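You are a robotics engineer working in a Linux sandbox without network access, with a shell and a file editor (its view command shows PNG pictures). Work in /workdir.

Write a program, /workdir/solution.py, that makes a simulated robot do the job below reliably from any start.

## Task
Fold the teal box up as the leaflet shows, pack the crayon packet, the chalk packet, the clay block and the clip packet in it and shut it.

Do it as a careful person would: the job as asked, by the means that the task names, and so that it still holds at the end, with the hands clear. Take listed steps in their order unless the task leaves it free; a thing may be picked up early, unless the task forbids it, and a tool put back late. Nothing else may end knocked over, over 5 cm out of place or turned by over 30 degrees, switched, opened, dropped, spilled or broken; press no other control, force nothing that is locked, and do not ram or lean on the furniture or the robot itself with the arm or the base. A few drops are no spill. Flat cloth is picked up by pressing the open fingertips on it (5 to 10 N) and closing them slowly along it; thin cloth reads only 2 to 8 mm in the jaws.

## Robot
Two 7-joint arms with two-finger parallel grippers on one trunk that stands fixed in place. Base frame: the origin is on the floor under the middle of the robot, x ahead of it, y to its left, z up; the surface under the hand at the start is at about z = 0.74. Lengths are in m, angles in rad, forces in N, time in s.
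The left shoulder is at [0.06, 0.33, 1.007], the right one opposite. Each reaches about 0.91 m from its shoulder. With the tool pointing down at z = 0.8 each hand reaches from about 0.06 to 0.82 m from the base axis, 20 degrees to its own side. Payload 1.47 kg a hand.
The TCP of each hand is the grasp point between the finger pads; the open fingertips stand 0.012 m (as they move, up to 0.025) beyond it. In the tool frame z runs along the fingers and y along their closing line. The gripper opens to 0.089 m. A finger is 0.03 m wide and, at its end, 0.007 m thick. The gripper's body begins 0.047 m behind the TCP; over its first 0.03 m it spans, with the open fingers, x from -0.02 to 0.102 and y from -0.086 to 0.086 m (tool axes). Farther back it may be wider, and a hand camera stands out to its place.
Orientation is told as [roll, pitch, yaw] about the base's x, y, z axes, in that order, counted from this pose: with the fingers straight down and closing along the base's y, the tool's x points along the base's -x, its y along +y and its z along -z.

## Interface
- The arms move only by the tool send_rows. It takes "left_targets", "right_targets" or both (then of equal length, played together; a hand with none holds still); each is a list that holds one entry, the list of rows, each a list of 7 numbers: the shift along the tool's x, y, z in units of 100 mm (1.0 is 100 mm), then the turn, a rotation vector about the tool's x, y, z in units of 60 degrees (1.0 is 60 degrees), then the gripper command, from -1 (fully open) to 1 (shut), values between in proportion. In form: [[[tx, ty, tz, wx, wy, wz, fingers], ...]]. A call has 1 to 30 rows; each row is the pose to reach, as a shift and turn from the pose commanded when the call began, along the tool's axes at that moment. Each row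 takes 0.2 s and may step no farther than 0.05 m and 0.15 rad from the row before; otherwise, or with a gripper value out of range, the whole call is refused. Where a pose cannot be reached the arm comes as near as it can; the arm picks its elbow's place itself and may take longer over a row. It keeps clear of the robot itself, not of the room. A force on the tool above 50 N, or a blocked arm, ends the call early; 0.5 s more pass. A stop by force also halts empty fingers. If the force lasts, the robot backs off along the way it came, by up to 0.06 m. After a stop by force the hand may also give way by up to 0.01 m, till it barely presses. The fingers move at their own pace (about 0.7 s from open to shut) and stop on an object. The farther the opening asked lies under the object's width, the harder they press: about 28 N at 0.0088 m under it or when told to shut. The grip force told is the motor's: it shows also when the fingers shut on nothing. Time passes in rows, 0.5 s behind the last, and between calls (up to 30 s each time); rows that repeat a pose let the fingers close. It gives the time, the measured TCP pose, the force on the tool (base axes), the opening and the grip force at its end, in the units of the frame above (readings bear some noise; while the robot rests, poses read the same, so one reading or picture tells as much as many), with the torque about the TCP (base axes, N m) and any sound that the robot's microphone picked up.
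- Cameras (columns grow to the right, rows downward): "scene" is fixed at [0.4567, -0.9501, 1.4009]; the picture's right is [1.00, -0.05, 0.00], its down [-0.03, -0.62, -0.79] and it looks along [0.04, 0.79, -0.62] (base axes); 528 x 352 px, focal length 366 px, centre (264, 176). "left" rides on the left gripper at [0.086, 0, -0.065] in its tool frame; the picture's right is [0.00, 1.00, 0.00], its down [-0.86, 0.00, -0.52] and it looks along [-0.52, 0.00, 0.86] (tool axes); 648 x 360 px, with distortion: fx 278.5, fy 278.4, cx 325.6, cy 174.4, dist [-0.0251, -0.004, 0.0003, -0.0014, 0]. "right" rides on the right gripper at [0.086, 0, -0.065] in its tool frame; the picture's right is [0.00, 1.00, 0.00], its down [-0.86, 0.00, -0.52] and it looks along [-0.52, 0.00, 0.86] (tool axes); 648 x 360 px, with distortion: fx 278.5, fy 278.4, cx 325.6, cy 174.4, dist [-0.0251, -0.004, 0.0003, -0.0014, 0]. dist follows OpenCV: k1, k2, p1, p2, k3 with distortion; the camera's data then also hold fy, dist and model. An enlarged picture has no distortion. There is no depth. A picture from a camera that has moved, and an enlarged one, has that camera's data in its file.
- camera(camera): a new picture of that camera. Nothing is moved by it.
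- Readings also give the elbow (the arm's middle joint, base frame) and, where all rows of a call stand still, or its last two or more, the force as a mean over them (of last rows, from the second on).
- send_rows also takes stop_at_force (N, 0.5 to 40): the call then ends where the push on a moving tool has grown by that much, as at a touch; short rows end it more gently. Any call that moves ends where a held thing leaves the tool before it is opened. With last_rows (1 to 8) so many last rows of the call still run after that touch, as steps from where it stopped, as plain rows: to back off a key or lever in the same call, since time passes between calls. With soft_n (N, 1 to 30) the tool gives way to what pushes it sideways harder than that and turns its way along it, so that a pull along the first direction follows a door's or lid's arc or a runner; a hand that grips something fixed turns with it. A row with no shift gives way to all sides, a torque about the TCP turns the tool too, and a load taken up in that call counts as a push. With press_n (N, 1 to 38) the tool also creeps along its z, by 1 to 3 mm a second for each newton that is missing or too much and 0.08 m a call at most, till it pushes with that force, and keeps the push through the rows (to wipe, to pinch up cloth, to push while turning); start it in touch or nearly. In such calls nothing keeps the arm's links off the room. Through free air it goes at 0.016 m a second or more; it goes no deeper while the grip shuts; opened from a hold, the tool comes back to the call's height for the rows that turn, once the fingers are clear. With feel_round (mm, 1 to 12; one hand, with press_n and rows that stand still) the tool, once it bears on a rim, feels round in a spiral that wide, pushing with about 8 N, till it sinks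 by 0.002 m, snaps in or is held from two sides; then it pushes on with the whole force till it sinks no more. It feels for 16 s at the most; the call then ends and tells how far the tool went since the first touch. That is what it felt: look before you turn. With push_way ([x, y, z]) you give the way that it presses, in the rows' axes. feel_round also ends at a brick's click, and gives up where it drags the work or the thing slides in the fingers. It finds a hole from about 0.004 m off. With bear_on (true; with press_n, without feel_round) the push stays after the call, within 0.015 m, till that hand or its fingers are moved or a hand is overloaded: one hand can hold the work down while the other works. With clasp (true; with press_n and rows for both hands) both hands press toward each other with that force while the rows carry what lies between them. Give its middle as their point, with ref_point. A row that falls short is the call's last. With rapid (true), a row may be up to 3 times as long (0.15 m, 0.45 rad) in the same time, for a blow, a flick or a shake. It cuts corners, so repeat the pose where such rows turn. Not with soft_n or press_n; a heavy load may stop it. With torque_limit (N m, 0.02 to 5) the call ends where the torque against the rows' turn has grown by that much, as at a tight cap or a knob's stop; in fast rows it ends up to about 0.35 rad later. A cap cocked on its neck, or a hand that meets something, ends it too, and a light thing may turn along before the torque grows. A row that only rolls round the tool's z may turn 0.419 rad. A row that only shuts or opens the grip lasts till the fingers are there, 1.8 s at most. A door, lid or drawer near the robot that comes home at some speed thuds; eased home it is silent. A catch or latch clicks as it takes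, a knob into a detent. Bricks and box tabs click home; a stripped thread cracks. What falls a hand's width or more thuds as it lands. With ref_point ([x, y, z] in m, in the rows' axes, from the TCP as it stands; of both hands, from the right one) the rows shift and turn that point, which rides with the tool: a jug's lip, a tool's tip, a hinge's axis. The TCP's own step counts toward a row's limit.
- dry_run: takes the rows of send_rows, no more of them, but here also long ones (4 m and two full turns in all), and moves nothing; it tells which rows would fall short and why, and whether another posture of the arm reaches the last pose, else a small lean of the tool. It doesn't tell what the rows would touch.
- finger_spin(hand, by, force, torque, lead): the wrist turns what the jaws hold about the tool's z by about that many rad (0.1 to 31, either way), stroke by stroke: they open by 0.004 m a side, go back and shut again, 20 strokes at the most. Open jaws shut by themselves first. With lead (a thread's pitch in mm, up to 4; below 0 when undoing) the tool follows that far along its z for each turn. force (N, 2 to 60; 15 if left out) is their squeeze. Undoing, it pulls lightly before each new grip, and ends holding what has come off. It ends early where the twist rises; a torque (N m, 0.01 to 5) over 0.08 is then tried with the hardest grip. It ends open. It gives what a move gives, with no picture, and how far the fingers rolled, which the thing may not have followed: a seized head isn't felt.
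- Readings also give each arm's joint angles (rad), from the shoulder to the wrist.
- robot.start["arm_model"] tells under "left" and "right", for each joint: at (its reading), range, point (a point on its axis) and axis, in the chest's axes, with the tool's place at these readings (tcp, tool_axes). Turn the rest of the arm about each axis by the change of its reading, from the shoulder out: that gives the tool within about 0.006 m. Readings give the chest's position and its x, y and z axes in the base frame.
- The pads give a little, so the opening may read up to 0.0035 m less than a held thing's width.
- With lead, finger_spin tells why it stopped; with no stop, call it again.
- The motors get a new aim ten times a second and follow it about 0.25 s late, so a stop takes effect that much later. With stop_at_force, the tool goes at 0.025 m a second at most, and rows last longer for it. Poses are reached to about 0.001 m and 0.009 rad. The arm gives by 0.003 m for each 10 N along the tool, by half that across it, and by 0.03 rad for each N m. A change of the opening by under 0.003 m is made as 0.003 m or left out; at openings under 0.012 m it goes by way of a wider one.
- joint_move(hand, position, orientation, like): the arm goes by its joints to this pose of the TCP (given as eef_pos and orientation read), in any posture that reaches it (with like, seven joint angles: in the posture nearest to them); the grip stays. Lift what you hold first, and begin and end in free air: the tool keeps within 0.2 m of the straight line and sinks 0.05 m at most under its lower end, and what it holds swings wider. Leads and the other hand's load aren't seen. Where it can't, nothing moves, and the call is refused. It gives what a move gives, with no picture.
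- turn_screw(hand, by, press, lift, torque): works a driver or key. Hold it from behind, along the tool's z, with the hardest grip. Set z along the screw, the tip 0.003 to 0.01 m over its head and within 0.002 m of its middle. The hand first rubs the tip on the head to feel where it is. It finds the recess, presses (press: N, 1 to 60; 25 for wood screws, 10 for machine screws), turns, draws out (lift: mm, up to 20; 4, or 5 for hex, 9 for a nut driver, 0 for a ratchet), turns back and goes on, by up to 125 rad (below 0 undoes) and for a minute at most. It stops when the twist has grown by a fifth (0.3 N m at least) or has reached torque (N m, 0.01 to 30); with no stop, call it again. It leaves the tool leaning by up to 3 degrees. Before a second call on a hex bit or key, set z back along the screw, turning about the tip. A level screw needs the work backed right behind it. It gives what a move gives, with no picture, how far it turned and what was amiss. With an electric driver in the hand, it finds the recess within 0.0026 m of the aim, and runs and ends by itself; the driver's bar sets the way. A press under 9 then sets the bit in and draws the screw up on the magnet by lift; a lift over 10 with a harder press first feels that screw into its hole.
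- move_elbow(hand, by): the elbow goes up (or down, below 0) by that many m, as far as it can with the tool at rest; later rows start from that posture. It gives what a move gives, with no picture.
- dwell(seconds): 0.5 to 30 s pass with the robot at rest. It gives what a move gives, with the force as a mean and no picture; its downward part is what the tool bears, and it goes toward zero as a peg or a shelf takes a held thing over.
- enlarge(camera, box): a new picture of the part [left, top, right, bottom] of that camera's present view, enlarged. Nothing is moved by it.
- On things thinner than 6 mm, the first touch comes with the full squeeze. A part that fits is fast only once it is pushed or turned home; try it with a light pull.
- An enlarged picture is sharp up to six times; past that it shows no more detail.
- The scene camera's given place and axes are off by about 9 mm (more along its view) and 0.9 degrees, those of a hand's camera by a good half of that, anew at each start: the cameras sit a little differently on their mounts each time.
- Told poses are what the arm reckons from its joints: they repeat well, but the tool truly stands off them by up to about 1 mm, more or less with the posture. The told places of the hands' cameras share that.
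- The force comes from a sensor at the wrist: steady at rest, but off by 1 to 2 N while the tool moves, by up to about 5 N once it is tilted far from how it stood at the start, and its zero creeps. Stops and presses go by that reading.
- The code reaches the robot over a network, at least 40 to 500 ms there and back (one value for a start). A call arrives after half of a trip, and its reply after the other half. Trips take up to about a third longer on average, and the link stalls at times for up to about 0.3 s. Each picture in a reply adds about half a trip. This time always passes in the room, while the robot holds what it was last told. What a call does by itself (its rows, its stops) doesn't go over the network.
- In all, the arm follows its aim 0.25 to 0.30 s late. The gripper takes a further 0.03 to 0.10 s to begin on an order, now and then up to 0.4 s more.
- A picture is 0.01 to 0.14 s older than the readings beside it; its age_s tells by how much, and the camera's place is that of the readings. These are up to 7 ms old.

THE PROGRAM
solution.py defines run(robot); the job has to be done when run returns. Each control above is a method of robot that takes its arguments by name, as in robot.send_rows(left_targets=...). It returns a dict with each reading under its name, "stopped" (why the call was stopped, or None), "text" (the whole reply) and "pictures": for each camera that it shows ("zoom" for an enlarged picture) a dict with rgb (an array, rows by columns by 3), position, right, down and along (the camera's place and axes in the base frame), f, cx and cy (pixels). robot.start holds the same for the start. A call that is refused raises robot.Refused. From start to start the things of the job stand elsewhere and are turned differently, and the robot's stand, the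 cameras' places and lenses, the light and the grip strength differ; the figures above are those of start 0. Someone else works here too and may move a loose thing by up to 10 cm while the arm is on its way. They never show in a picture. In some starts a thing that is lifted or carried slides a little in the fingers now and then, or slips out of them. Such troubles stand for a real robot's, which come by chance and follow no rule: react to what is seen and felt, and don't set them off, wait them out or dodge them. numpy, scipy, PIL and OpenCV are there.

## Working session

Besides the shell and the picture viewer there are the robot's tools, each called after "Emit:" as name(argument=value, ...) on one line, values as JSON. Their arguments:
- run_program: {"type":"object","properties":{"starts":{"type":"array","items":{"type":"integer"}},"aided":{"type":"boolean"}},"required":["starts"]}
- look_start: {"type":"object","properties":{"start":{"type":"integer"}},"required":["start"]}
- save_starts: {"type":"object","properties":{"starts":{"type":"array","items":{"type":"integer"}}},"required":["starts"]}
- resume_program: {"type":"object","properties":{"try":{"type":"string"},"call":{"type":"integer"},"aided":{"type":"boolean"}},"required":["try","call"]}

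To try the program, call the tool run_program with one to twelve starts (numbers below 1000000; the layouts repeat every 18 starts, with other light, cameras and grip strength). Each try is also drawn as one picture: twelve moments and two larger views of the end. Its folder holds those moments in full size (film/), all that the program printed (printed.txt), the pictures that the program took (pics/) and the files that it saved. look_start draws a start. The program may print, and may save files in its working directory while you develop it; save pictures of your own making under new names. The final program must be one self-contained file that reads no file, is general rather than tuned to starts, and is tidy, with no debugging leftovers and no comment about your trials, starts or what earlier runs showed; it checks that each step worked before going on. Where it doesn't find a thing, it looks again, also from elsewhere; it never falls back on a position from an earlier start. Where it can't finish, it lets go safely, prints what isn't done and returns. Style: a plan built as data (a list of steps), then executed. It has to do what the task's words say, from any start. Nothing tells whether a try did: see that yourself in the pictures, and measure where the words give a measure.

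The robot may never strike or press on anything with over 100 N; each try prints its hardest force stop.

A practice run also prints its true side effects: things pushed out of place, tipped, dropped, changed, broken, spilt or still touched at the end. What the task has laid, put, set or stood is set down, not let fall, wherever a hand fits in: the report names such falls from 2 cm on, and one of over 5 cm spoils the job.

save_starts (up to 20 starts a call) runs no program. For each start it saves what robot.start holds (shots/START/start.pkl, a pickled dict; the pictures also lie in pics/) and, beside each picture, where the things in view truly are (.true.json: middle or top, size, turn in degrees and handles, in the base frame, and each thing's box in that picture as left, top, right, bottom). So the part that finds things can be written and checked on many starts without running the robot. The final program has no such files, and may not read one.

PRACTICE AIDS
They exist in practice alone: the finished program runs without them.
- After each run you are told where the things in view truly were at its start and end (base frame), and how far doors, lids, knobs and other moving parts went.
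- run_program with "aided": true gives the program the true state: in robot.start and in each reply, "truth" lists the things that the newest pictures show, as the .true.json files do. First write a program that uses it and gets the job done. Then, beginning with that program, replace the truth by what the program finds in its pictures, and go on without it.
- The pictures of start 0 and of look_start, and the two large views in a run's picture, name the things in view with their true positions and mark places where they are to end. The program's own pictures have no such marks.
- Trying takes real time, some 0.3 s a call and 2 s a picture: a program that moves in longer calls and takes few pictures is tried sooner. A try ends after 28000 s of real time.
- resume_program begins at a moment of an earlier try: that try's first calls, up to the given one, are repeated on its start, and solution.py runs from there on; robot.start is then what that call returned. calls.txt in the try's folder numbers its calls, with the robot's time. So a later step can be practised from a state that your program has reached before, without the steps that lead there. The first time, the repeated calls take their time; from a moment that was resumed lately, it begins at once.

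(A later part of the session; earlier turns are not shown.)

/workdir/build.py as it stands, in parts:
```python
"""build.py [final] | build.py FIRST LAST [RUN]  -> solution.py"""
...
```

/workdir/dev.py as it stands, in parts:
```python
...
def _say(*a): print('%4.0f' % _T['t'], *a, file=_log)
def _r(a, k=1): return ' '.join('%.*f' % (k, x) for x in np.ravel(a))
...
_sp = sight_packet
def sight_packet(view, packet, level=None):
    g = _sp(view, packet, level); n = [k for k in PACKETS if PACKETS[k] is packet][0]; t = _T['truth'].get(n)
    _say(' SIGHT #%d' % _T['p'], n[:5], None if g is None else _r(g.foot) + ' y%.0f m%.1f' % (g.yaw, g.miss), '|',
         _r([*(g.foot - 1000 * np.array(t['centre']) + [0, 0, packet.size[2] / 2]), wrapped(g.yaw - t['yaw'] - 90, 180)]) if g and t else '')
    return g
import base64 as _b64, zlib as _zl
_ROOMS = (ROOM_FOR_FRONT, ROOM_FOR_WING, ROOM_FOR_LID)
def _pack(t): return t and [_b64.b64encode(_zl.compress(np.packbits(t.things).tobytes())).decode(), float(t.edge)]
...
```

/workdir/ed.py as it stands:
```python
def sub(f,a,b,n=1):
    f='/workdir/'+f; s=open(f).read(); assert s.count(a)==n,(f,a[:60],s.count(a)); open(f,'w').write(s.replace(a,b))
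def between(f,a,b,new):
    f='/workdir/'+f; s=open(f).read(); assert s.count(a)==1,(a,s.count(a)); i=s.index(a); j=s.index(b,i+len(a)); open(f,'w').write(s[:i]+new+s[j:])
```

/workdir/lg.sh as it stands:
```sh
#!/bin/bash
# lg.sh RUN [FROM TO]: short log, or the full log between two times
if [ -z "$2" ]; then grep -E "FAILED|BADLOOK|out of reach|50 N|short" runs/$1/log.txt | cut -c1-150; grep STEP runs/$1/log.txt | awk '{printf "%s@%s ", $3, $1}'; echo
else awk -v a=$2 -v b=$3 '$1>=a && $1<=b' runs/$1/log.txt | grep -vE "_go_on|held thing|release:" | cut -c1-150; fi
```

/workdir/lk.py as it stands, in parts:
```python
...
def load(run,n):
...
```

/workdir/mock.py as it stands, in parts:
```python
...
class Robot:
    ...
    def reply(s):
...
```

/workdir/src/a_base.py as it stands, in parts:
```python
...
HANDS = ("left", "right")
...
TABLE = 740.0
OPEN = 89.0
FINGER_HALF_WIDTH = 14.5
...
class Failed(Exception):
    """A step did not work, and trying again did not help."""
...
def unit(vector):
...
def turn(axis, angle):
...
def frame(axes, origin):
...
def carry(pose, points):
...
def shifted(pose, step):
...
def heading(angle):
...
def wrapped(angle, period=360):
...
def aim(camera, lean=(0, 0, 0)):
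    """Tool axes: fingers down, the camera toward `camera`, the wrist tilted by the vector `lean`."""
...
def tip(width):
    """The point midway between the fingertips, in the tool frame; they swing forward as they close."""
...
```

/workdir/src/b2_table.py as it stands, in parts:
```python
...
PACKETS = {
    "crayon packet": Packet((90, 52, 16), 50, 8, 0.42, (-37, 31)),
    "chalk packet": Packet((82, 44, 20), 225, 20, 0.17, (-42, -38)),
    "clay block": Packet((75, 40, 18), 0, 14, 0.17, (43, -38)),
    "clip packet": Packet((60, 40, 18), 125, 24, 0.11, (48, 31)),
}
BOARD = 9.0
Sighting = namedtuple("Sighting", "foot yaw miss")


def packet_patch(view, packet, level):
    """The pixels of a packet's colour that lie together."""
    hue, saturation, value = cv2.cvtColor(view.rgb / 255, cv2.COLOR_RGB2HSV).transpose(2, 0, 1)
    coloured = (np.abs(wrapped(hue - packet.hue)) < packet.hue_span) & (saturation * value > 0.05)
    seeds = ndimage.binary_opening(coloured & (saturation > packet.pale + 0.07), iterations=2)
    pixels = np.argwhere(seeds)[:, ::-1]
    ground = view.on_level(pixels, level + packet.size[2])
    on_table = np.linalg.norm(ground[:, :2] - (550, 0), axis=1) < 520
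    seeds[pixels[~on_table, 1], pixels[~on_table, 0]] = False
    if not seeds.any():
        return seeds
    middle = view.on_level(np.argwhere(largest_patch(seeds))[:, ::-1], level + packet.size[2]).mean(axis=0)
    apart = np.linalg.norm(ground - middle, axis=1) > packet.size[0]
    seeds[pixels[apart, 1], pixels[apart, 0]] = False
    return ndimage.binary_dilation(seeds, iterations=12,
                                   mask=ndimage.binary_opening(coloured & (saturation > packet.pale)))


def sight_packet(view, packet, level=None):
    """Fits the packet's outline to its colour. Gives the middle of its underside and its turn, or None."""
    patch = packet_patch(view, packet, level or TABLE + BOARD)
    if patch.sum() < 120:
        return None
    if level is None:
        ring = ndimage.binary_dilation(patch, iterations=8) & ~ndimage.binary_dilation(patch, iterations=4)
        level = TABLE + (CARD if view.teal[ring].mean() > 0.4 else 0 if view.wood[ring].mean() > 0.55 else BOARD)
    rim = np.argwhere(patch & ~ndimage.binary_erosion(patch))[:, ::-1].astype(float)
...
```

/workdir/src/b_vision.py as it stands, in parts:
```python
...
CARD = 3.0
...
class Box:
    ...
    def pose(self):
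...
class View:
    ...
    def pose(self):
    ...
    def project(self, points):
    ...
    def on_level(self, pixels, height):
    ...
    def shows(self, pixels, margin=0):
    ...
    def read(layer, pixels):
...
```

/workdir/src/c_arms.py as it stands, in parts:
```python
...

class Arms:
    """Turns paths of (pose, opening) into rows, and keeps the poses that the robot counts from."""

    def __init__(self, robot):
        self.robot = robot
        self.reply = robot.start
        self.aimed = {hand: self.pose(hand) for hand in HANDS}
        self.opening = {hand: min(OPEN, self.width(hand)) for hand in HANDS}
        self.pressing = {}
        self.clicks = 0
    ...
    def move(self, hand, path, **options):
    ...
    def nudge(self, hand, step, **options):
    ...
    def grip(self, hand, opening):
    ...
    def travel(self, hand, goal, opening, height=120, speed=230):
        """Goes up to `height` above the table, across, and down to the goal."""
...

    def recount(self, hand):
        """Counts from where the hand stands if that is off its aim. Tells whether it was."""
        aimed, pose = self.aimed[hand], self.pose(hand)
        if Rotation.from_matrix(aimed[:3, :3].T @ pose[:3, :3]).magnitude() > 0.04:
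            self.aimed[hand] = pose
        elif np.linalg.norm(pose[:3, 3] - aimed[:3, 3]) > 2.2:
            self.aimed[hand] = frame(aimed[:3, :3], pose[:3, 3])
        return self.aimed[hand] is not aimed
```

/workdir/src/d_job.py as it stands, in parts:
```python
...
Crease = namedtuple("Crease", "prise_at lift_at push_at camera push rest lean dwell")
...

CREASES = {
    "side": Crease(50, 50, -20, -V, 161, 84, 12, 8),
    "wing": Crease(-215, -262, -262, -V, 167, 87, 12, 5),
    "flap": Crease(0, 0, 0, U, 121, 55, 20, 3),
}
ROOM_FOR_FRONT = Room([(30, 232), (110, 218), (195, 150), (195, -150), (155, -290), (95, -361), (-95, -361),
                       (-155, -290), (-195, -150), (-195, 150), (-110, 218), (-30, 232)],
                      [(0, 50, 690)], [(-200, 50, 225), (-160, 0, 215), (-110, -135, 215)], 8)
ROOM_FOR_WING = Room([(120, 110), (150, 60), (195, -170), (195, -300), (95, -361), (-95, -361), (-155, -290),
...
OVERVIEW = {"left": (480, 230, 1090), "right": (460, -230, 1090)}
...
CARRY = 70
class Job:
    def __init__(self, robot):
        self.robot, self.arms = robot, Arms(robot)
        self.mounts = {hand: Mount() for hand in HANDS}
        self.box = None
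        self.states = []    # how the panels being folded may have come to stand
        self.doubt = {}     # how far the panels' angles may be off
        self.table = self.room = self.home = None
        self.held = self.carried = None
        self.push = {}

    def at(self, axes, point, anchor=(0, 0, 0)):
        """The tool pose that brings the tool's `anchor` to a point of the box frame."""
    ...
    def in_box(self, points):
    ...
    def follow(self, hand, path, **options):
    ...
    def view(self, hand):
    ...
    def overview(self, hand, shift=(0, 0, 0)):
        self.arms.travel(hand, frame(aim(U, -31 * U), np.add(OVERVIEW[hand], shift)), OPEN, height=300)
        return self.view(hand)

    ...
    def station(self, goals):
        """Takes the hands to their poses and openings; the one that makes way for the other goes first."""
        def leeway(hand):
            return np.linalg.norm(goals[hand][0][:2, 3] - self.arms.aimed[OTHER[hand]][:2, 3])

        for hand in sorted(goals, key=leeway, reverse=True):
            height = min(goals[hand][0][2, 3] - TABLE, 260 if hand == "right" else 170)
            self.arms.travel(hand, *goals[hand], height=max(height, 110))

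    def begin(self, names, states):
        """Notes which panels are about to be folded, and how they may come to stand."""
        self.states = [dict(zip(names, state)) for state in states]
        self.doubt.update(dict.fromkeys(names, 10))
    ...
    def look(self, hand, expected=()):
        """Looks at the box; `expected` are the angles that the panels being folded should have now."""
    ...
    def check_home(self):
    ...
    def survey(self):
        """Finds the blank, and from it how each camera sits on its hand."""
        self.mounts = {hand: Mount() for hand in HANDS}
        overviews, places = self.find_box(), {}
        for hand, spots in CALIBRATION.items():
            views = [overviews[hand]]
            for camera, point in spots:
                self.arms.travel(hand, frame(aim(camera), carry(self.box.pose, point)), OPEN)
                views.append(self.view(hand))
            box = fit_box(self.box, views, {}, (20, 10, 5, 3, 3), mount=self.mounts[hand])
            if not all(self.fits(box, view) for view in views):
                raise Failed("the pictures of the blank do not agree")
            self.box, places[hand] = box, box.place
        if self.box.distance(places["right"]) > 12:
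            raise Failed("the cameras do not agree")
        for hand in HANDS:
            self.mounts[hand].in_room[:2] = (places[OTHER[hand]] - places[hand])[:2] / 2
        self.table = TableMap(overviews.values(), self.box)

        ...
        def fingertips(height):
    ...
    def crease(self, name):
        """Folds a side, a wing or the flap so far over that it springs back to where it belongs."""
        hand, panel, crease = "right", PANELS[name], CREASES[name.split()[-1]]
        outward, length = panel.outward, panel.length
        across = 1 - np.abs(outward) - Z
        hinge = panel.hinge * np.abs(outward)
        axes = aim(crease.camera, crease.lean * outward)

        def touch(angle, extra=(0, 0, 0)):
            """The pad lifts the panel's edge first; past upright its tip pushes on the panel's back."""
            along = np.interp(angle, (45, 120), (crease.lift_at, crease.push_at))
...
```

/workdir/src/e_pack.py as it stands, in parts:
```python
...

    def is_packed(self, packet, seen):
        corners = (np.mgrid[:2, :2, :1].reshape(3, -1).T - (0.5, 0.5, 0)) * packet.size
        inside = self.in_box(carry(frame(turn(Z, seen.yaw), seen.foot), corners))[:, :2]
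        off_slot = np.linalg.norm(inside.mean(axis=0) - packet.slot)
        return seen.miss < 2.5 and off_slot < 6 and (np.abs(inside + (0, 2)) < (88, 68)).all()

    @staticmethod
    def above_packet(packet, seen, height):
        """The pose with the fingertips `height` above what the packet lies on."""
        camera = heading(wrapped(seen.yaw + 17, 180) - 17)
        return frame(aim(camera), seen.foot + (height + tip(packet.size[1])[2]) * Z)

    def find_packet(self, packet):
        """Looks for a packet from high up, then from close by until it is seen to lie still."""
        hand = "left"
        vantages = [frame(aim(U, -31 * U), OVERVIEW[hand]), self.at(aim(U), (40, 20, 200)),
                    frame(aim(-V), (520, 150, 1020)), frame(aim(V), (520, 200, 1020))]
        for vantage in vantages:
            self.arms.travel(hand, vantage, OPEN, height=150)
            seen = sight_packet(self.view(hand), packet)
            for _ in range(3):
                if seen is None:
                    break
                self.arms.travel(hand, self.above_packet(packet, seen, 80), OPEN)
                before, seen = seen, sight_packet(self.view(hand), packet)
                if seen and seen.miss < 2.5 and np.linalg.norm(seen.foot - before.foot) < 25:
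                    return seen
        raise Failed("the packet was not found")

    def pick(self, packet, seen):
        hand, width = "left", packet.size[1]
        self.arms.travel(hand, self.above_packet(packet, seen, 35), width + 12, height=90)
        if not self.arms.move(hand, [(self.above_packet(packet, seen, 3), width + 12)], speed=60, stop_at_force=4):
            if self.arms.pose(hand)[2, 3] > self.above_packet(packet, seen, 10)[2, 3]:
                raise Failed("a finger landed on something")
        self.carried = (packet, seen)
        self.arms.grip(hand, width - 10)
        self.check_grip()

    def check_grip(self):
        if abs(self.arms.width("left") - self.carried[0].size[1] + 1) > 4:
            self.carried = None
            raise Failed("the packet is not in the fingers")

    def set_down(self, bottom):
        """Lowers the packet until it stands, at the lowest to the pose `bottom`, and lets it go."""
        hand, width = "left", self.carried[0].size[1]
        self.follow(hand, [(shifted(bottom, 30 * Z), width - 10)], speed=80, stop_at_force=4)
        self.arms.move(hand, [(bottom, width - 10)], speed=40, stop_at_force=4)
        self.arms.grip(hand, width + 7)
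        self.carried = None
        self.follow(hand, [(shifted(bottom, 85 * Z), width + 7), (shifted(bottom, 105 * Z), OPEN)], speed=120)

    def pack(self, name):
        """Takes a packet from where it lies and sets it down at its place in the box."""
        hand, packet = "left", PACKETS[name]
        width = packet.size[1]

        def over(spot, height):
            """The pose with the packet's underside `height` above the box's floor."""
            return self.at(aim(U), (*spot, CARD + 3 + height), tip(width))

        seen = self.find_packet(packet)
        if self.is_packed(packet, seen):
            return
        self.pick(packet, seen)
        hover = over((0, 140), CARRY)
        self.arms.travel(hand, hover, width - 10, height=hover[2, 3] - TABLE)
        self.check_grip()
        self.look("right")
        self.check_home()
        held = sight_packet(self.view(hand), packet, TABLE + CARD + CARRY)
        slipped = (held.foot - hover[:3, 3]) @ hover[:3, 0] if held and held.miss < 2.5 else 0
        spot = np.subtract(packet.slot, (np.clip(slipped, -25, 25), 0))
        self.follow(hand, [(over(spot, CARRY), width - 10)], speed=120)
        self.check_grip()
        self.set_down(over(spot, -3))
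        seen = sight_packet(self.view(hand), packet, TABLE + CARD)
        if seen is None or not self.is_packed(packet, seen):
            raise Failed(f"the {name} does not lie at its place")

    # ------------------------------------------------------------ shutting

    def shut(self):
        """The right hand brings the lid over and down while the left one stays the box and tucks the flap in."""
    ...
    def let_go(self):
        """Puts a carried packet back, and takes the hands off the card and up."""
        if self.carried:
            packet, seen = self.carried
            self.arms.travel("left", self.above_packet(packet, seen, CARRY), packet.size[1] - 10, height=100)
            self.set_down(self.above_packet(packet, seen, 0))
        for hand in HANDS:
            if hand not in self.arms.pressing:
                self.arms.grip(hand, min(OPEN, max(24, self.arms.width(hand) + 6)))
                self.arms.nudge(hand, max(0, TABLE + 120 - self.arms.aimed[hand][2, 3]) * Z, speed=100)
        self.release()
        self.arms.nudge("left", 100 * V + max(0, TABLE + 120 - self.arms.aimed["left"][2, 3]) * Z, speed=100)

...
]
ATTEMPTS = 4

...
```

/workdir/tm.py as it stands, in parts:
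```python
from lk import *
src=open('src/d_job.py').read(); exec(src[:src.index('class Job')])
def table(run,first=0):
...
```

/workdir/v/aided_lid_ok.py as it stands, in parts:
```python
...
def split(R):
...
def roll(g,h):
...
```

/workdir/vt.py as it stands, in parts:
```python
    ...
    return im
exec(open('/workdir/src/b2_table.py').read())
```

View /workdir/v/m.png

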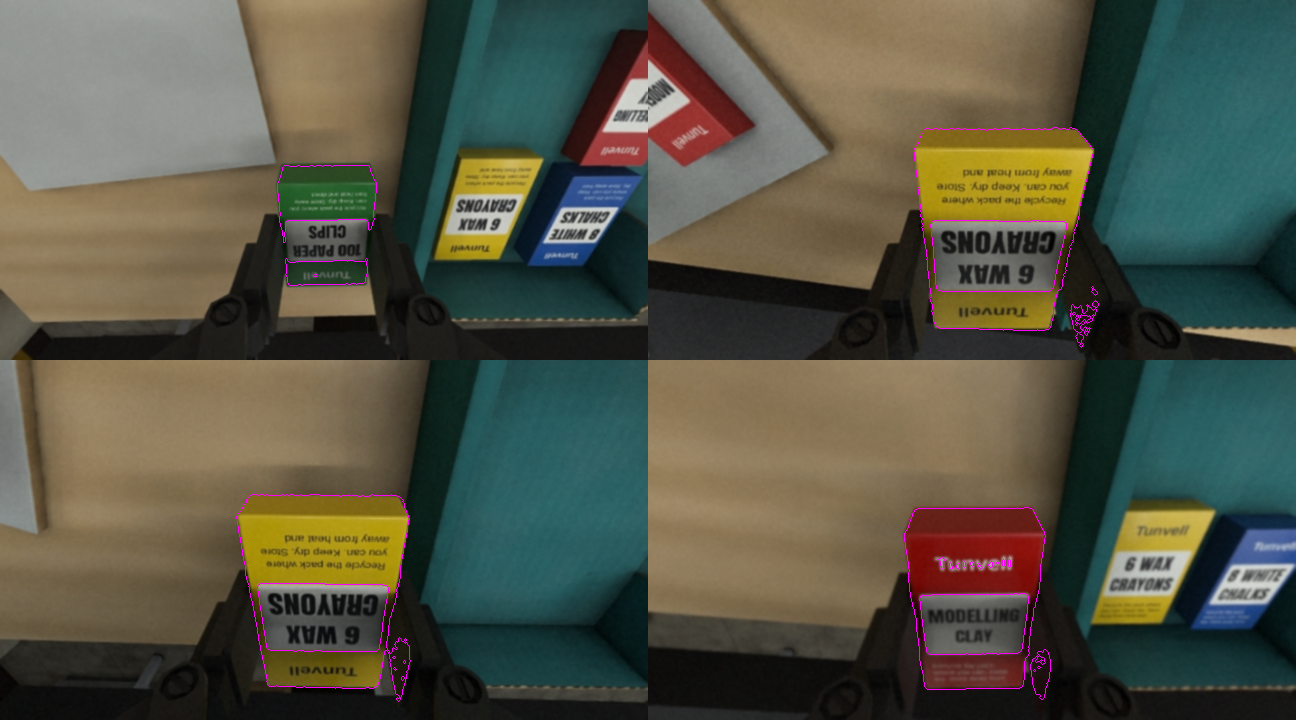

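```bash
cd /workdir && python3 - <<'E'
exec(open('ed.py').read())
f='src/b2_table.py'
between(f,'Sighting = namedtuple','    if not seeds.any():','''Sighting = namedtuple("Sighting", "foot yaw miss")


def packet_patch(view, packet, level):
    """The pixels of a packet's colour that lie together, without its dim mirror images in the fingers."""
    hue, saturation, value = cv2.cvtColor(view.rgb / 255, cv2.COLOR_RGB2HSV).transpose(2, 0, 1)
    chroma = saturation * value * (np.abs(wrapped(hue - packet.hue)) < packet.hue_span)
    strong = chroma[(chroma > 0.05) & (saturation > packet.pale + 0.07)]
    coloured = chroma > max(0.05, 0.17 * np.percentile(strong, 90) if len(strong) else 0)
    seeds = ndimage.binary_opening(coloured & (saturation > packet.pale + 0.07), iterations=2)
    pixels = np.argwhere(seeds)[:, ::-1]
    ground = view.on_level(pixels, level + packet.size[2])
    on_table = np.linalg.norm(ground[:, :2] - (550, 0), axis=1) < 520
    seeds[pixels[~on_table, 1], pixels[~on_table, 0]] = False
''')
s=open(f).read(); i=s.index('def sight_packet'); s=s[:i]+'''def beyond_hull(points, corners):
    """How far each point lies outside the corners' convex hull."""
    hull = corners[cv2.convexHull(np.float32(corners), returnPoints=False)[:, 0]]
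    normals = (np.roll(hull, -1, axis=0) - hull) @ [[0, -1], [1, 0]]
    normals /= np.linalg.norm(normals, axis=1, keepdims=True) + 1e-9
    return (points @ normals.T - (hull * normals).sum(axis=1)).max(axis=1)


def fit_packet(view, packet, rim, level):
    """The place of a packet, lying on this level, whose outline best fits the rim's pixels."""
    block = (np.mgrid[:2, :2, :2].reshape(3, -1).T - (0.5, 0.5, 0)) * packet.size

    def misses(values):
        x, y, yaw, swell = values
        corners = view.project(carry(frame(turn(Z, yaw), (x, y, level)), block))
        return np.append(beyond_hull(rim, corners) - swell, 3 * swell)

    middle, _, angle = cv2.minAreaRect(np.float32(view.on_level(rim, level + 0.7 * packet.size[2])[:, :2]))
    fit = min((least_squares(misses, [*middle, angle + quarter, 0], loss="soft_l1", f_scale=0.7, diff_step=1e-5)
               for quarter in (0, 90)), key=lambda result: result.cost)
    miss = np.percentile(np.abs(fit.fun), 75) + max(0, abs(fit.x[3]) - 1.5)
    return Sighting(np.append(fit.x[:2], level), fit.x[2], miss)


def sight_packet(view, packet, levels=()):
    """Finds a packet by its colour. Gives the middle of its underside and its turn, or None.

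    It lies on one of the `levels`; without them, on what is seen around it or on another packet.
    """
    patch = packet_patch(view, packet, levels[0] if levels else TABLE + BOARD)
    rim = np.argwhere(patch & ~ndimage.binary_erosion(patch))[:, ::-1].astype(float)
    if patch.sum() < 120:
        return None
    rim = rim[(beyond_hull(rim, rim) > -1.5) & view.shows(rim, 4)]
    if len(rim) < 30:
        return None
    if not levels:
        ring = ndimage.binary_dilation(patch, iterations=8) & ~ndimage.binary_dilation(patch, iterations=4)
        ground = TABLE + (CARD if view.teal[ring].mean() > 0.4 else 0 if view.wood[ring].mean() > 0.55 else BOARD)
        levels = ground + np.array([0, 9, 18])
    sightings = [fit_packet(view, packet, rim, level) for level in levels]
    return sightings[0] if sightings[0].miss < 1.5 else min(sightings, key=lambda sighting: sighting.miss)
'''
open(f,'w').write(s)
E
cat > ps.py <<'E'
"""ps.py RUN...: refits all logged packet sightings"""
from lk import *
from multiprocessing import Pool
def one(a):
    run,line=a; w=line.split(); n=int(w[2][1:]); name=[k for k in PACKETS if k.startswith(w[3])][0]; p=PACKETS[name]
    if w[4]=='None' or len(w)<14: return None
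    foot=np.array(w[4:7],float); err=np.array(w[10:14],float); true=foot-err[:3]; yaw=float(w[7][1:])-err[3]
    try: l,v=load(run,n)
    except Exception as e: return None
    held=foot[2]>795; g=sight_packet(v,p,[813,809,805,801] if held else ())
    kind='held' if held else 'box' if true[2]<745 else 'far' if v.pose[2,3]>1050 else 'near'
    return kind,run,n,name[:5],None if g is None else np.r_[g.foot-true,wrapped(g.yaw-yaw,180),g.miss],np.r_[err,float(w[8][1:])]
if __name__=='__main__':
    jobs=[(r,l) for r in sys.argv[1:] for l in open(f'runs/{r}/log.txt') if 'SIGHT' in l]
    R=[r for r in Pool(8).map(one,jobs) if r]
    for kind in('far','near','held','box'):
        S=[r for r in R if r[0]==kind]; E=np.array([r[4] for r in S if r[4] is not None])
        print(kind,len(S),len(E),'mean',E.mean(0),'max',np.abs(E).max(0))
        for r in S:
            if r[4] is None or np.abs(r[4][:3]).max()>2.6 or r[4][4]>2: print('   ',*r[1:])
E
nproc; time python3 ps.py $(ls runs | grep -E "^0(49|51)")
```

```text
2
far 47 47 mean [ 0.82 -0.5   0.    0.01  0.74] max [23.47  4.97  0.   87.6   7.5 ]
    049_start1 84 clip  [ 2.62 -1.22  0.    1.78  0.52] [ 2.6 -1.2  0.   1.9  0.5]
    049_start3 57 crayo [ 2.97 -0.29  0.    0.01  0.4 ] [ 3.  -0.3  0.   0.   0.4]
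    049_start3 62 chalk [ 3.42 -0.58  0.    0.4   0.57] [ 3.4 -0.6  0.   0.2  0.6]
    049_start3 72 clip  [ 23.47  -4.97   0.   -86.45   7.5 ] [ 23.5  -5.    0.  -86.7   7.5]
    051_start23 70 clip  [ 2.63 -0.54  0.    0.16  0.65] [ 2.6 -0.5  0.   0.1  0.7]
    051_start29 64 clip  [ 2.73 -2.66  0.    1.01  0.53] [ 2.7 -2.7  0.   1.   0.5]
    051_start31 63 clip  [-22.06  -1.68   0.    87.6    5.95] [-22.1  -1.7   0.   87.3   5.9]
near 49 49 mean [-0.48 -0.12  0.    0.03  0.77] max [2.08 1.59 0.   1.01 1.36]
held 41 41 mean [-0.54 -0.29 -0.12  0.02  0.83] max [4.14 1.58 5.   0.99 1.5 ]
    049_start16 75 clip  [-4.14  0.9  -4.    0.42  0.74] [5.9 0.6 8.  0.2 7.1]
    051_start23 68 clay  [-2.55 -0.64 -3.   -0.03  1.13] [-0.5 -1.4  1.   1.8  1.6]
    051_start23 73 clip  [-4.1  -0.83 -5.   -0.32  1.38] [-0.3 -0.7 -1.  -0.7  1.7]
    051_start26 67 clip  [-3.18 -1.4  -3.   -0.42  1.15] [ 0.2 -0.1  1.  -0.3  2.1]
    051_start28 71 clip  [-2.03 -1.25 -3.   -0.6   0.88] [ 1.9 -1.2  1.  -0.3  3.6]
box 40 40 mean [-2.57 -0.34  0.    0.03  0.97] max [5.05 1.83 0.   0.97 1.48]
    049_start1 83 clay  [-3.29  0.44  0.    0.29  0.9 ] [-3.3  0.5  0.   0.2  0.8]
    049_start1 88 clip  [-3.7   0.58  0.    0.16  1.48] [-3.7  0.6  0.   0.1  1.5]
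    049_start13 77 clay  [-3.14 -0.    0.    0.76  0.87] [-3.2 -0.   0.   0.4  0.8]
    049_start13 82 clip  [-3.46 -0.41  0.    0.25  1.26] [-3.5 -0.4  0.   0.1  1.3]
    049_start16 71 clay  [-3.71 -0.18  0.   -0.42  0.84] [-3.7 -0.2  0.  -0.3  0.8]
    049_start16 76 clip  [-5.05  0.4   0.    0.23  1.37] [-5.   0.4  0.   0.1  1.4]
    049_start3 71 clay  [-2.73 -0.34  0.   -0.01  0.95] [-2.8 -0.3  0.  -0.   0.8]
    049_start3 76 clip  [-3.28  0.05  0.    0.81  1.18] [-3.3  0.1  0.   0.4  1.2]
    051_start20 70 clay  [-3.65 -0.43  0.   -0.21  0.93] [-3.7 -0.4  0.  -0.1  0.8]
    051_start20 75 clip  [-3.92 -0.81  0.   -0.77  1.28] [-3.9 -0.8  0.  -0.4  1.3]
    051_start23 69 clay  [-3.2  -0.04  0.    0.39  0.84] [-3.3 -0.   0.   0.2  0.8]
    051_start23 74 clip  [-3.61 -0.2   0.    0.01  1.34] [-3.6 -0.2  0.   0.   1.3]
    051_start26 63 clay  [-3.56 -1.83  0.   -0.88  0.84] [-3.6 -1.9  0.  -0.4  0.8]
    051_start26 68 clip  [-3.38 -1.02  0.   -0.24  1.33] [-3.4 -1.   0.  -0.1  1.3]
    051_start28 67 clay  [-3.35 -0.81  0.   -0.63  0.93] [-3.2 -0.8  0.  -0.3  1. ]
    051_start28 72 clip  [-3.54 -1.13  0.   -0.15  1.44] [-3.5 -1.1  0.  -0.1  1.4]
    051_start29 63 clay  [-3.48 -0.08  0.   -0.92  0.82] [-2.9 -0.1  0.  -0.5  0.8]
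    051_start29 68 clip  [-3.78 -0.19  0.   -0.59  1.05] [-3.8 -0.2  0.  -0.3  1.1]
    051_start31 62 clay  [-3.69 -0.71  0.    0.59  0.9 ] [-3.7 -0.7  0.   0.3  0.8]
    051_start31 67 clip  [-4.75 -0.52  0.    0.2   1.27] [-4.8 -0.5  0.   0.1  1.3]
real	0m12.604s
user	0m22.964s
sys	0m0.987s
```

```bash
cd /workdir && cp -r src src_bak_051 && python3 - <<'E'
exec(open('ed.py').read())
# ---- packets: geometry helpers
f='src/b2_table.py'
s=open(f).read()
s+='''

def rectangle(size, pose, height=0.0):
    """Points along the outline of a rectangle of this length and width, centred on the pose."""
    corners = np.array([(1, 1), (-1, 1), (-1, -1), (1, -1)]) * size[:2] / 2
    points = np.concatenate([np.linspace(a, b, 40) for a, b in zip(corners, np.roll(corners, 1, axis=0))])
    return carry(pose, np.column_stack([points, np.full(len(points), height)]))


def packet_pose(seen):
    return frame(turn(Z, seen.yaw), seen.foot)


def freeing_shift(packet, seen, hindrances):
    """The short way to slide a packet so that the fingers fit down its long sides; None if they do."""
    shifts = np.mgrid[-36:37:3, -36:37:3].reshape(2, -1).T
    local = carry(np.linalg.inv(packet_pose(seen)), hindrances)
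    offsets = np.abs(local[local[:, 2] > 5, :2] - shifts[:, None])
    gaps = offsets - np.array(packet.size[:2]) / 2
    room = np.where(offsets[..., 0] < FINGER_HALF_WIDTH + 4, gaps[..., 1], np.inf).min(axis=1)
    lack = np.maximum(0, 19 - room) + np.maximum(0, 2 - gaps.max(axis=2).min(axis=1))
    best = shifts[np.argmin(3 * lack + np.linalg.norm(shifts, axis=1))]
    if room[len(shifts) // 2] > 13 or not best.any():
        return None
    return turn(Z, seen.yaw) @ np.append(best, 0)
'''
open(f,'w').write(s)

f='src/e_pack.py'
between(f,'    def is_packed(self','    def check_grip','''    def is_packed(self, packet, seen):
        """Whether the packet lies at its place; after repeated tries, anywhere clear of the walls will do."""
        inside = self.in_box(rectangle(packet.size, packet_pose(seen)))[:, :2]
        at_slot = seen.miss < 2.5 and np.linalg.norm(inside.mean(axis=0) - packet.slot) < 6
        return (at_slot or self.placings[packet] > 2) and (np.abs(inside + (0, 2)) < (90, 69)).all()

    @staticmethod
    def above_packet(seen, height, width):
        """The pose with the fingertips, `width` apart, that high above what the packet lies on."""
        camera = heading(wrapped(seen.yaw + 17, 180) - 17)
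        return frame(aim(camera), seen.foot + (height + tip(width)[2]) * Z), width

    def find_packet(self, packet):
        """Looks for a packet from high up, then from close by until it is seen to lie still."""
        hand = "left"
        vantages = [frame(aim(U, -31 * U), OVERVIEW[hand]), self.at(aim(U), (40, 20, 200)),
                    frame(aim(-V), (520, 150, 1020)), frame(aim(V), (520, 200, 1020))]
        for vantage in vantages:
            self.arms.travel(hand, vantage, OPEN, height=150)
            seen = sight_packet(self.view(hand), packet)
            for _ in range(4):
                if seen is None:
                    break
                self.arms.travel(hand, *self.above_packet(seen, 90, OPEN))
                view, before = self.view(hand), seen
                seen = sight_packet(view, packet)
                if seen and seen.miss < 4 and np.linalg.norm(seen.foot - before.foot) < 25:
                    return seen, view
        raise Failed("the packet was not found")

    def hindrances(self, packet, view):
        """Points on the other packets in the view, and on both sides of the box's walls."""
        outlines = [rectangle(size, self.box.pose, 56) for size in ((182, 144), (220, 190))]
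        for other in PACKETS.values():
            seen = other is not packet and sight_packet(view, other)
            if seen and seen.miss < 4:
                outlines.append(rectangle(other.size, packet_pose(seen), other.size[2]))
        return np.concatenate(outlines)

    def feel_down(self, seen, start, end, width):
        """Lowers the fingertips between two heights until they touch. Gives the height that they came to."""
        hand = "left"
        self.arms.travel(hand, *self.above_packet(seen, start + 50, width), height=0)
        self.follow(hand, [self.above_packet(seen, start + 22, width)], speed=100)
        self.arms.move(hand, [self.above_packet(seen, end, width)], speed=60, stop_at_force=4)
        return carry(self.arms.pose(hand), tip(width))[2] - seen.foot[2]

    def slide_packet(self, packet, seen, shift):
        """Slides a packet along under the fingertips."""
        hand, (_, width, height) = "left", packet.size
        self.feel_down(seen, height, height - 10, width - 22)
        self.arms.nudge(hand, -2 * Z, speed=30)
        self.arms.nudge(hand, shift + 2 * unit(shift), speed=25, rest=1)
        self.arms.nudge(hand, 70 * Z, speed=120)

    def pick(self, packet, seen):
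        """Takes a packet by its long sides, as deep between the fingers as it will go."""
        hand, (_, width, height) = "left", packet.size
        if self.feel_down(seen, height, -9, width + 12) > 4:
            raise Failed("a finger landed on something")
        self.arms.nudge(hand, 3.5 * Z, speed=30)
        self.carried = (packet, seen)
        self.arms.grip(hand, width - 10)
        self.check_grip()

''')
between(f,'    def set_down(self','    # ------------------------------------------------------------ shutting','''    def set_down(self, bottom):
        """Lowers the packet until it stands, at the lowest to the pose `bottom`, and lets it go."""
        hand, width = "left", self.carried[0].size[1]
        if self.arms.move(hand, [(shifted(bottom, 40 * Z), width - 10)], speed=100):
            self.arms.move(hand, [(bottom, width - 10)], speed=60, stop_at_force=4)
        self.check_grip()
        self.arms.grip(hand, width + 7)
        self.carried = None
        self.follow(hand, [(shifted(bottom, 85 * Z), width + 7)], speed=120)

    def pack(self, name):
        """Takes a packet from where it lies and sets it down at its place in the box."""
        hand, packet = "left", PACKETS[name]
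        width = packet.size[1]

        def over(spot, height, opening=width - 10):
            """The pose with the packet's underside `height` above the box's floor."""
            return self.at(aim(U), (*spot, CARD + 1 + height), tip(width)), opening

        for _ in range(3):
            seen, view = self.find_packet(packet)
            if self.is_packed(packet, seen) and self.placings[packet]:
                return
            shift = freeing_shift(packet, seen, self.hindrances(packet, view))
            if shift is None:
                break
            self.slide_packet(packet, seen, shift)
        else:
            raise Failed("there is no room for the fingers")
        self.pick(packet, seen)
        hover, _ = over((0, 140), CARRY)
        self.arms.travel(hand, hover, width - 10, height=hover[2, 3] - TABLE)
        self.check_grip()
        self.look("right")
        self.check_home()
        held = sight_packet(self.view(hand), packet, [TABLE + CARD + CARRY - sag for sag in (0, 4, 8, 12)])
        off_middle = (held.foot - hover[:3, 3]) @ hover[:3, 0] if held and held.miss < 2.5 else 0
        spot = np.subtract(packet.slot, (off_middle, 0))
        self.follow(hand, [over(spot, CARRY)], speed=120)
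        self.check_grip()
        self.set_down(over(spot, -3)[0])
        self.placings[packet] += 1
        self.follow(hand, [over((5, spot[1]), 110, OPEN)], speed=120)
        seen = sight_packet(self.view(hand), packet)
        if seen is None or not self.is_packed(packet, seen):
            raise Failed(f"the {name} does not lie at its place")

''')
between(f,'            packet, seen = self.carried','        for hand in HANDS:','''            packet, seen = self.carried
            bottom, _ = self.above_packet(seen, -2, packet.size[1])
            self.arms.travel("left", shifted(bottom, CARRY * Z), packet.size[1] - 10, height=100)
            self.set_down(bottom)
''')
sub(f,'ATTEMPTS = 4','ATTEMPTS = 6')
f='src/d_job.py'
sub(f,'        self.push = {}\n','        self.push = {}\n        self.placings = dict.fromkeys(PACKETS.values(), 0)\n')
between(f,'CREASES = {','ROOM_FOR_FRONT','''CREASES = {
    "right side": Crease(50, 50, -20, -V, 162, 83, 12, 8),
    "left side": Crease(50, 50, -20, -V, 164, 83, 12, 8),
    "left wing": Crease(-215, -262, -262, -V, 168, 86, 12, 5),
    "right wing": Crease(-215, -262, -262, -V, 167, 86, 12, 5),
    "flap": Crease(0, 0, 0, U, 121, 55, 20, 3),
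}
''')
sub(f,'CREASES[name.split()[-1]]','CREASES[name]')
sub(f,'''            self.arms.travel(hand, *goals[hand], height=max(height, 110))
''','''            self.arms.travel(hand, *goals[hand], height=max(height, 110))
            if self.arms.is_wound_up(hand):
                self.arms.unwind(hand)
                self.arms.travel(hand, *goals[hand])
''')
sub(f,'''OVERVIEW[hand], shift)), OPEN, height=300)
''','''OVERVIEW[hand], shift)), OPEN, height=300)
''')
f='src/c_arms.py'
sub(f,'''class Arms:
''','''EASY_PLACE = {"left": (420, 330, 1060), "right": (420, -400, 1060)}
EASY_POSTURE = {"left": (1.2, -0.4, -0.9, 2.1, -0.4, 1.2, 0.0), "right": (1.0, -0.4, -0.9, 2.1, -0.3, 1.2, 0.0)}


class Arms:
''')
sub(f,'''    def recount(self''','''    def is_wound_up(self, hand):
        """Whether the wrist has flipped over or a joint has wandered toward its end; both cost reach."""
        joints = np.degrees(self.reply[hand + "_joint angles"])
        return joints[5] < -20 or np.abs(joints[[0, 2, 4]]).max() > 140

    def unwind(self, hand):
        """Takes the arm into an easy posture, high above the table."""
        self.travel(hand, frame(aim(U), EASY_PLACE[hand]), self.opening[hand], height=300)
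        self.reply = self.robot.joint_move(hand=hand, position=[x / 1000 for x in EASY_PLACE[hand]],
                                           orientation=[0.0, 0.0, np.pi], like=list(EASY_POSTURE[hand]))
        self.aimed[hand] = self.pose(hand)

    def recount(self''')
f='dev.py'
sub(f,'def sight_packet(view, packet, level=None):\n    g = _sp(view, packet, level)','def sight_packet(view, packet, level=()):\n    g = _sp(view, packet, level)')
sub(f,"import base64 as _b64","""_uw = Arms.unwind
def _unwind(s, hand):
    _say(' UNWIND', hand, _r(np.degrees(s.reply[hand + '_joint angles']), 0)); _uw(s, hand); _say(' UNWOUND', hand, _r(np.degrees(s.reply[hand + '_joint angles']), 0), _r(s.pose(hand)[:3, 3], 0))
Arms.unwind = _unwind
import base64 as _b64""")
sub('lg.sh','FAILED|BADLOOK','FAILED|UNWIND|BADLOOK')
E
python3 build.py 8 10 051_start18
```

```text
state time 375.3
168 375.3 s send_rows
169 375.5 s camera
```

Emit:
resume_program(try="051_start18", call=168, aided=true)

```text
start 18: the program ran to its end; ended at 469 s after 48 calls; force stops 0; side effects: art box is still touched; picture: runs/054_start18/film.png
truly, at the start (base frame, m): teal box middle [0.462, -0.216, 0.741], turned -157.0 degrees; crayon packet middle [0.578, 0.161, 0.757], turned -88.0 degrees; teal box inside top [0.462, -0.217, 0.743], turned -157.0 degrees; chalk packet middle [0.58, 0.071, 0.759], turned -88.0 degrees; clay block middle [0.708, 0.165, 0.758], turned -88.0 degrees; clip packet middle [0.71, 0.075, 0.758], turned -88.0 degrees; teal box front wall middle [0.418, -0.111, 0.741], turned to -0.0 degrees (shut 90.0, open 0.0); teal box wall top middle [0.407, -0.084, 0.741], turned to -0.0 degrees (shut 90.0, open 0.0); teal box right side middle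 [0.343, -0.265, 0.741], turned to 0.0 degrees (shut 90.0, open 0.0); teal box right front ear middle [0.3, -0.161, 0.741], turned to -0.0 degrees (shut 90.0, open 0.0); teal box inner wall middle [0.395, -0.056, 0.741], turned to -0.0 degrees (shut 90.0, open 0.0); teal box back wall middle [0.505, -0.32, 0.741], turned to -0.0 degrees (shut 90.0, open 0.0); teal box left side middle [0.58, -0.166, 0.741], turned to 0.0 degrees (shut 90.0, open 0.0); teal box left front ear middle [0.536, -0.063, 0.741], turned to -0.0 degrees (shut 90.0, open 0.0); teal box right back ear middle [0.387, -0.369, 0.741], turned to 0.0 degrees (shut 90.0, open 0.0); order board middle [0.644, 0.118, 0.744], turned -88.0 degrees
truly, at the end (base frame, m): teal box middle [0.473, -0.208, 0.741], turned -170.0 degrees; crayon packet middle [0.578, 0.161, 0.757], turned -88.0 degrees; teal box inside top [0.473, -0.21, 0.743], turned -170.0 degrees; chalk packet middle [0.58, 0.071, 0.759], turned -88.0 degrees; clay block middle [0.708, 0.165, 0.758], turned -88.0 degrees; clip packet middle [0.71, 0.075, 0.758], turned -88.0 degrees; teal box back wall middle [0.493, -0.32, 0.741], turned to 0.2 degrees (shut 90.0, open 0.0); teal box left back ear middle [0.559, -0.279, 0.768], turned to 87.8 degrees (shut 90.0, open 0.0); teal box right back ear middle [0.417, -0.305, 0.768], turned to 86.9 degrees (shut 90.0, open 0.0); teal box left side middle [0.573, -0.19, 0.768], turned to 90.0 degrees (shut 90.0, open 0.0); teal box right side middle [0.373, -0.226, 0.768], turned to 90.0 degrees (shut 90.0, open 0.0); teal box inner wall middle [0.459, -0.13, 0.769], turned to 93.3 degrees (shut 90.0, open 0.0); teal box wall top middle [0.458, -0.126, 0.795], turned to 85.9 degrees (shut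 90.0, open 0.0); teal box front wall middle [0.458, -0.123, 0.768], turned to 89.5 degrees (shut 90.0, open 0.0); teal box left front ear middle [0.53, -0.114, 0.768], turned to 89.6 degrees (shut 90.0, open 0.0); teal box right front ear middle [0.387, -0.139, 0.768], turned to 89.6 degrees (shut 90.0, open 0.0)
truly, parts that move: teal box front wall turns from 90 (shut) to 0 (open) degrees: -0 at the start, -0.1 to 90.5 on the way, 89.5 at the end; teal box wall top turns from 90 (shut) to 0 (open) degrees: -0 at the start, -0.3 to 97.5 on the way, 85.9 at the end; teal box right side turns from 90 (shut) to 0 (open) degrees: 0 at the start, 0 to 90.2 on the way, 90 at the end; teal box right front ear turns from 90 (shut) to 0 (open) degrees: -0 at the start, -16.9 to 148.4 on the way, 89.6 at the end; teal box inner wall turns from 90 (shut) to 0 (open) degrees: -0 at the start, -1 to 109.3 on the way, 93.3 at the end; teal box back wall turns from 90 (shut) to 0 (open) degrees: -0 at the start, -0.1 to 1.7 on the way, 0.2 at the end; teal box left side turns from 90 (shut) to 0 (open) degrees: 0 at the start, 0 to 90.3 on the way, 90 at the end; teal box left front ear turns from 90 (shut) to 0 (open) degrees: -0 at the start, -0 to 90.7 on the way, 89.6 at the end
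The box is folded, packed and shut.
```

```bash
cd /workdir && cat runs/054_start18/joints.txt | cut -c1-140; grep -E "UNW|FAIL|STEP|>>" runs/054_start18/log.txt | cut -c1-140; python3 build.py 16 21 051_start32
```

```text
 381 8 station:799 l 59 70 -85 58 -88 -92 175 | tcp 524 -51 935 | elb 246 119 1105 | cam -7 REACH
 382 8 unwind:685 l 59 69 -85 58 -88 -92 176 | tcp 524 -51 937 | elb 247 120 1105 | cam -7 REACH
 391 8 station:802 l 67 21 -35 102 35 51 24 | tcp 525 -60 941 | elb 146 207 1264 | cam 10 
 393 8 station:799 r 58 15 -61 131 46 58 47 | tcp 482 -257 838 | elb 153 -267 1283 | cam -80 
 402 8 prise:992 l 74 28 -33 120 32 35 28 | tcp 441 -21 780 | elb 136 170 1246 | cam 10 
 403 8 prise:992 l 73 28 -32 120 33 35 28 | tcp 442 -24 777 | elb 138 167 1244 | cam 10 
 414 8 raise_front:1109 l 67 22 -26 127 43 28 17 | tcp 440 -15 790 | elb 141 200 1262 | cam 10 
 430 8 station:799 l 65 21 -33 102 34 50 25 | tcp 524 -61 941 | elb 147 209 1265 | cam 10 
 432 9 roll_front:1133 l 68 13 -27 127 47 29 13 | tcp 445 -40 862 | elb 124 237 1283 | cam 10 
 454 9 station:799 l 69 23 -38 102 36 51 24 | tcp 524 -63 940 | elb 143 201 1262 | cam 10 
 458 9 roll_front:1150 l 86 48 -50 89 40 63 127 | tcp 459 -129 825 | elb 117 93 1178 | cam 100 
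 469 9 station:799 l 69 22 -37 103 36 50 25 | tcp 522 -62 941 | elb 143 204 1264 | cam 10 
 375 STEP 8 fold the front wall up #0
 381     >> left hand out of reach, approached as far as the arm can: row 13 (row 13: joint 7 at its end (1 is at the shoulder); short by 0.
 381  UNWIND left 59 70 -85 58 -88 -92 175
 382     >> left hand out of reach, approached as far as the arm can: row 1 (row 1: joint 7 at its end (1 is at the shoulder); short by 0.03
 387  UNWOUND left 53 -33 -40 124 -21 83 20 420 330 1060
 430 STEP 9 roll the inner wall down #25
 440     >> held thing in row 29 (left hand):
 445     >> held thing in row 2 (left hand): 
 460     >> heard: click, click
 463     >> held thing in row 3 (left hand): 
state time 646.7
310 646.7 s send_rows
311 646.8 s camera
```

```bash
cd /workdir && cat runs/*/log.txt runs/*/printed.txt 2>/dev/null | grep "out of reach" | sed -E 's/^ *[0-9]+ +>> //; s/[0-9]+(\.[0-9]+)?/N/g' | cut -c1-110 | sort | uniq -c | sort -rn | head -14; grep -h "out of reach" runs/0{49,51}_start{1,3,13,16,20,23,26,28,29,31,32}/log.txt 2>/dev/null | cut -c1-150
```

```text
     61 left hand out of reach, approached as far as the arm can: row N (row N: joint N at its end (N is at the should
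     25 left hand out of reach, approached as far as the arm can: row N (row N: the arm is stretched; short by N m and
     10 right hand out of reach, approached as far as the arm can: row N (row N: joint N, N at its end (N is at the sh
      5 right hand out of reach, approached as far as the arm can: row N (row N: the arm would meet the robot's body; 
      3 right hand out of reach, approached as far as the arm can: row N (row N: the arm would meet the other arm; sho
      3 right hand out of reach, approached as far as the arm can: row N (row N: joint N at its end (N is at the shoul
      3 left hand out of reach, approached as far as the arm can: row N (row N: the arm would meet the other arm; shor
      3 left hand out of reach, approached as far as the arm can: row N (row N: joint N, N at its end (N is at the sho
      2 OFF left N ['left hand out of reach, approached as far as the arm can: row N (row N: the arm is stretched; sho
 722     >> right hand out of reach, approached as far as the arm can: row 3 (row 3: the arm would meet the robot's body; short by 0.012 m and 0.017 r
 723     >> right hand out of reach, approached as far as the arm can: row 2 (row 2: the arm would meet the robot's body; short by 0.013 m and 0.035 r
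1175     >> right hand out of reach, approached as far as the arm can: row 12 (row 12: the arm would meet the other arm; short by 0.028 m and 0.105 ra
1176     >> left hand out of reach, approached as far as the arm can: row 1 (row 1: the arm would meet the other arm; short by 0.019 m and 0.14 rad)
  46     >> left hand out of reach, approached as far as the arm can: row 3 (row 3: the arm is stretched; short by 0.006 m and 0.035 rad)
 644     >> left hand out of reach, approached as far as the arm can: row 12 (row 12: the arm is stretched; short by 0.018 m and 0.087 rad)
 645     >> left hand out of reach, approached as far as the arm can: row 3 (row 3: the arm is stretched; short by 0.012 m and 0.017 rad)
 647     >> left hand out of reach, approached as far as the arm can: row 5 (row 5: the arm is stretched; short by 0.006 m and 0.0 rad)
 650     >> left hand out of reach, approached as far as the arm can: row 13 (row 13: the arm is stretched; short by 0.006 m and 0.0 rad)
 654     >> left hand out of reach, approached as far as the arm can: row 1 (row 1: the arm is stretched; short by 0.012 m and 0.0 rad)
 680     >> left hand out of reach, approached as far as the arm can: row 12 (row 12: the arm is stretched; short by 0.013 m and 0.052 rad)
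 683     >> left hand out of reach, approached as far as the arm can: row 4 (row 4: the arm is stretched; short by 0.012 m and 0.017 rad)
 685     >> left hand out of reach, approached as far as the arm can: row 5 (row 5: the arm is stretched; short by 0.005 m and 0.0 rad)
 720     >> left hand out of reach, approached as far as the arm can: row 2 (row 2: the arm is stretched; short by 0.012 m and 0.0 rad)
  40     >> left hand out of reach, approached as far as the arm can: row 4 (row 4: the arm is stretched; short by 0.014 m and 0.087 rad)
 861     >> left hand out of reach, approached as far as the arm can: row 1 (row 1: joint 1 at its end (1 is at the shoulder); short by 0.028 m and 0.
```

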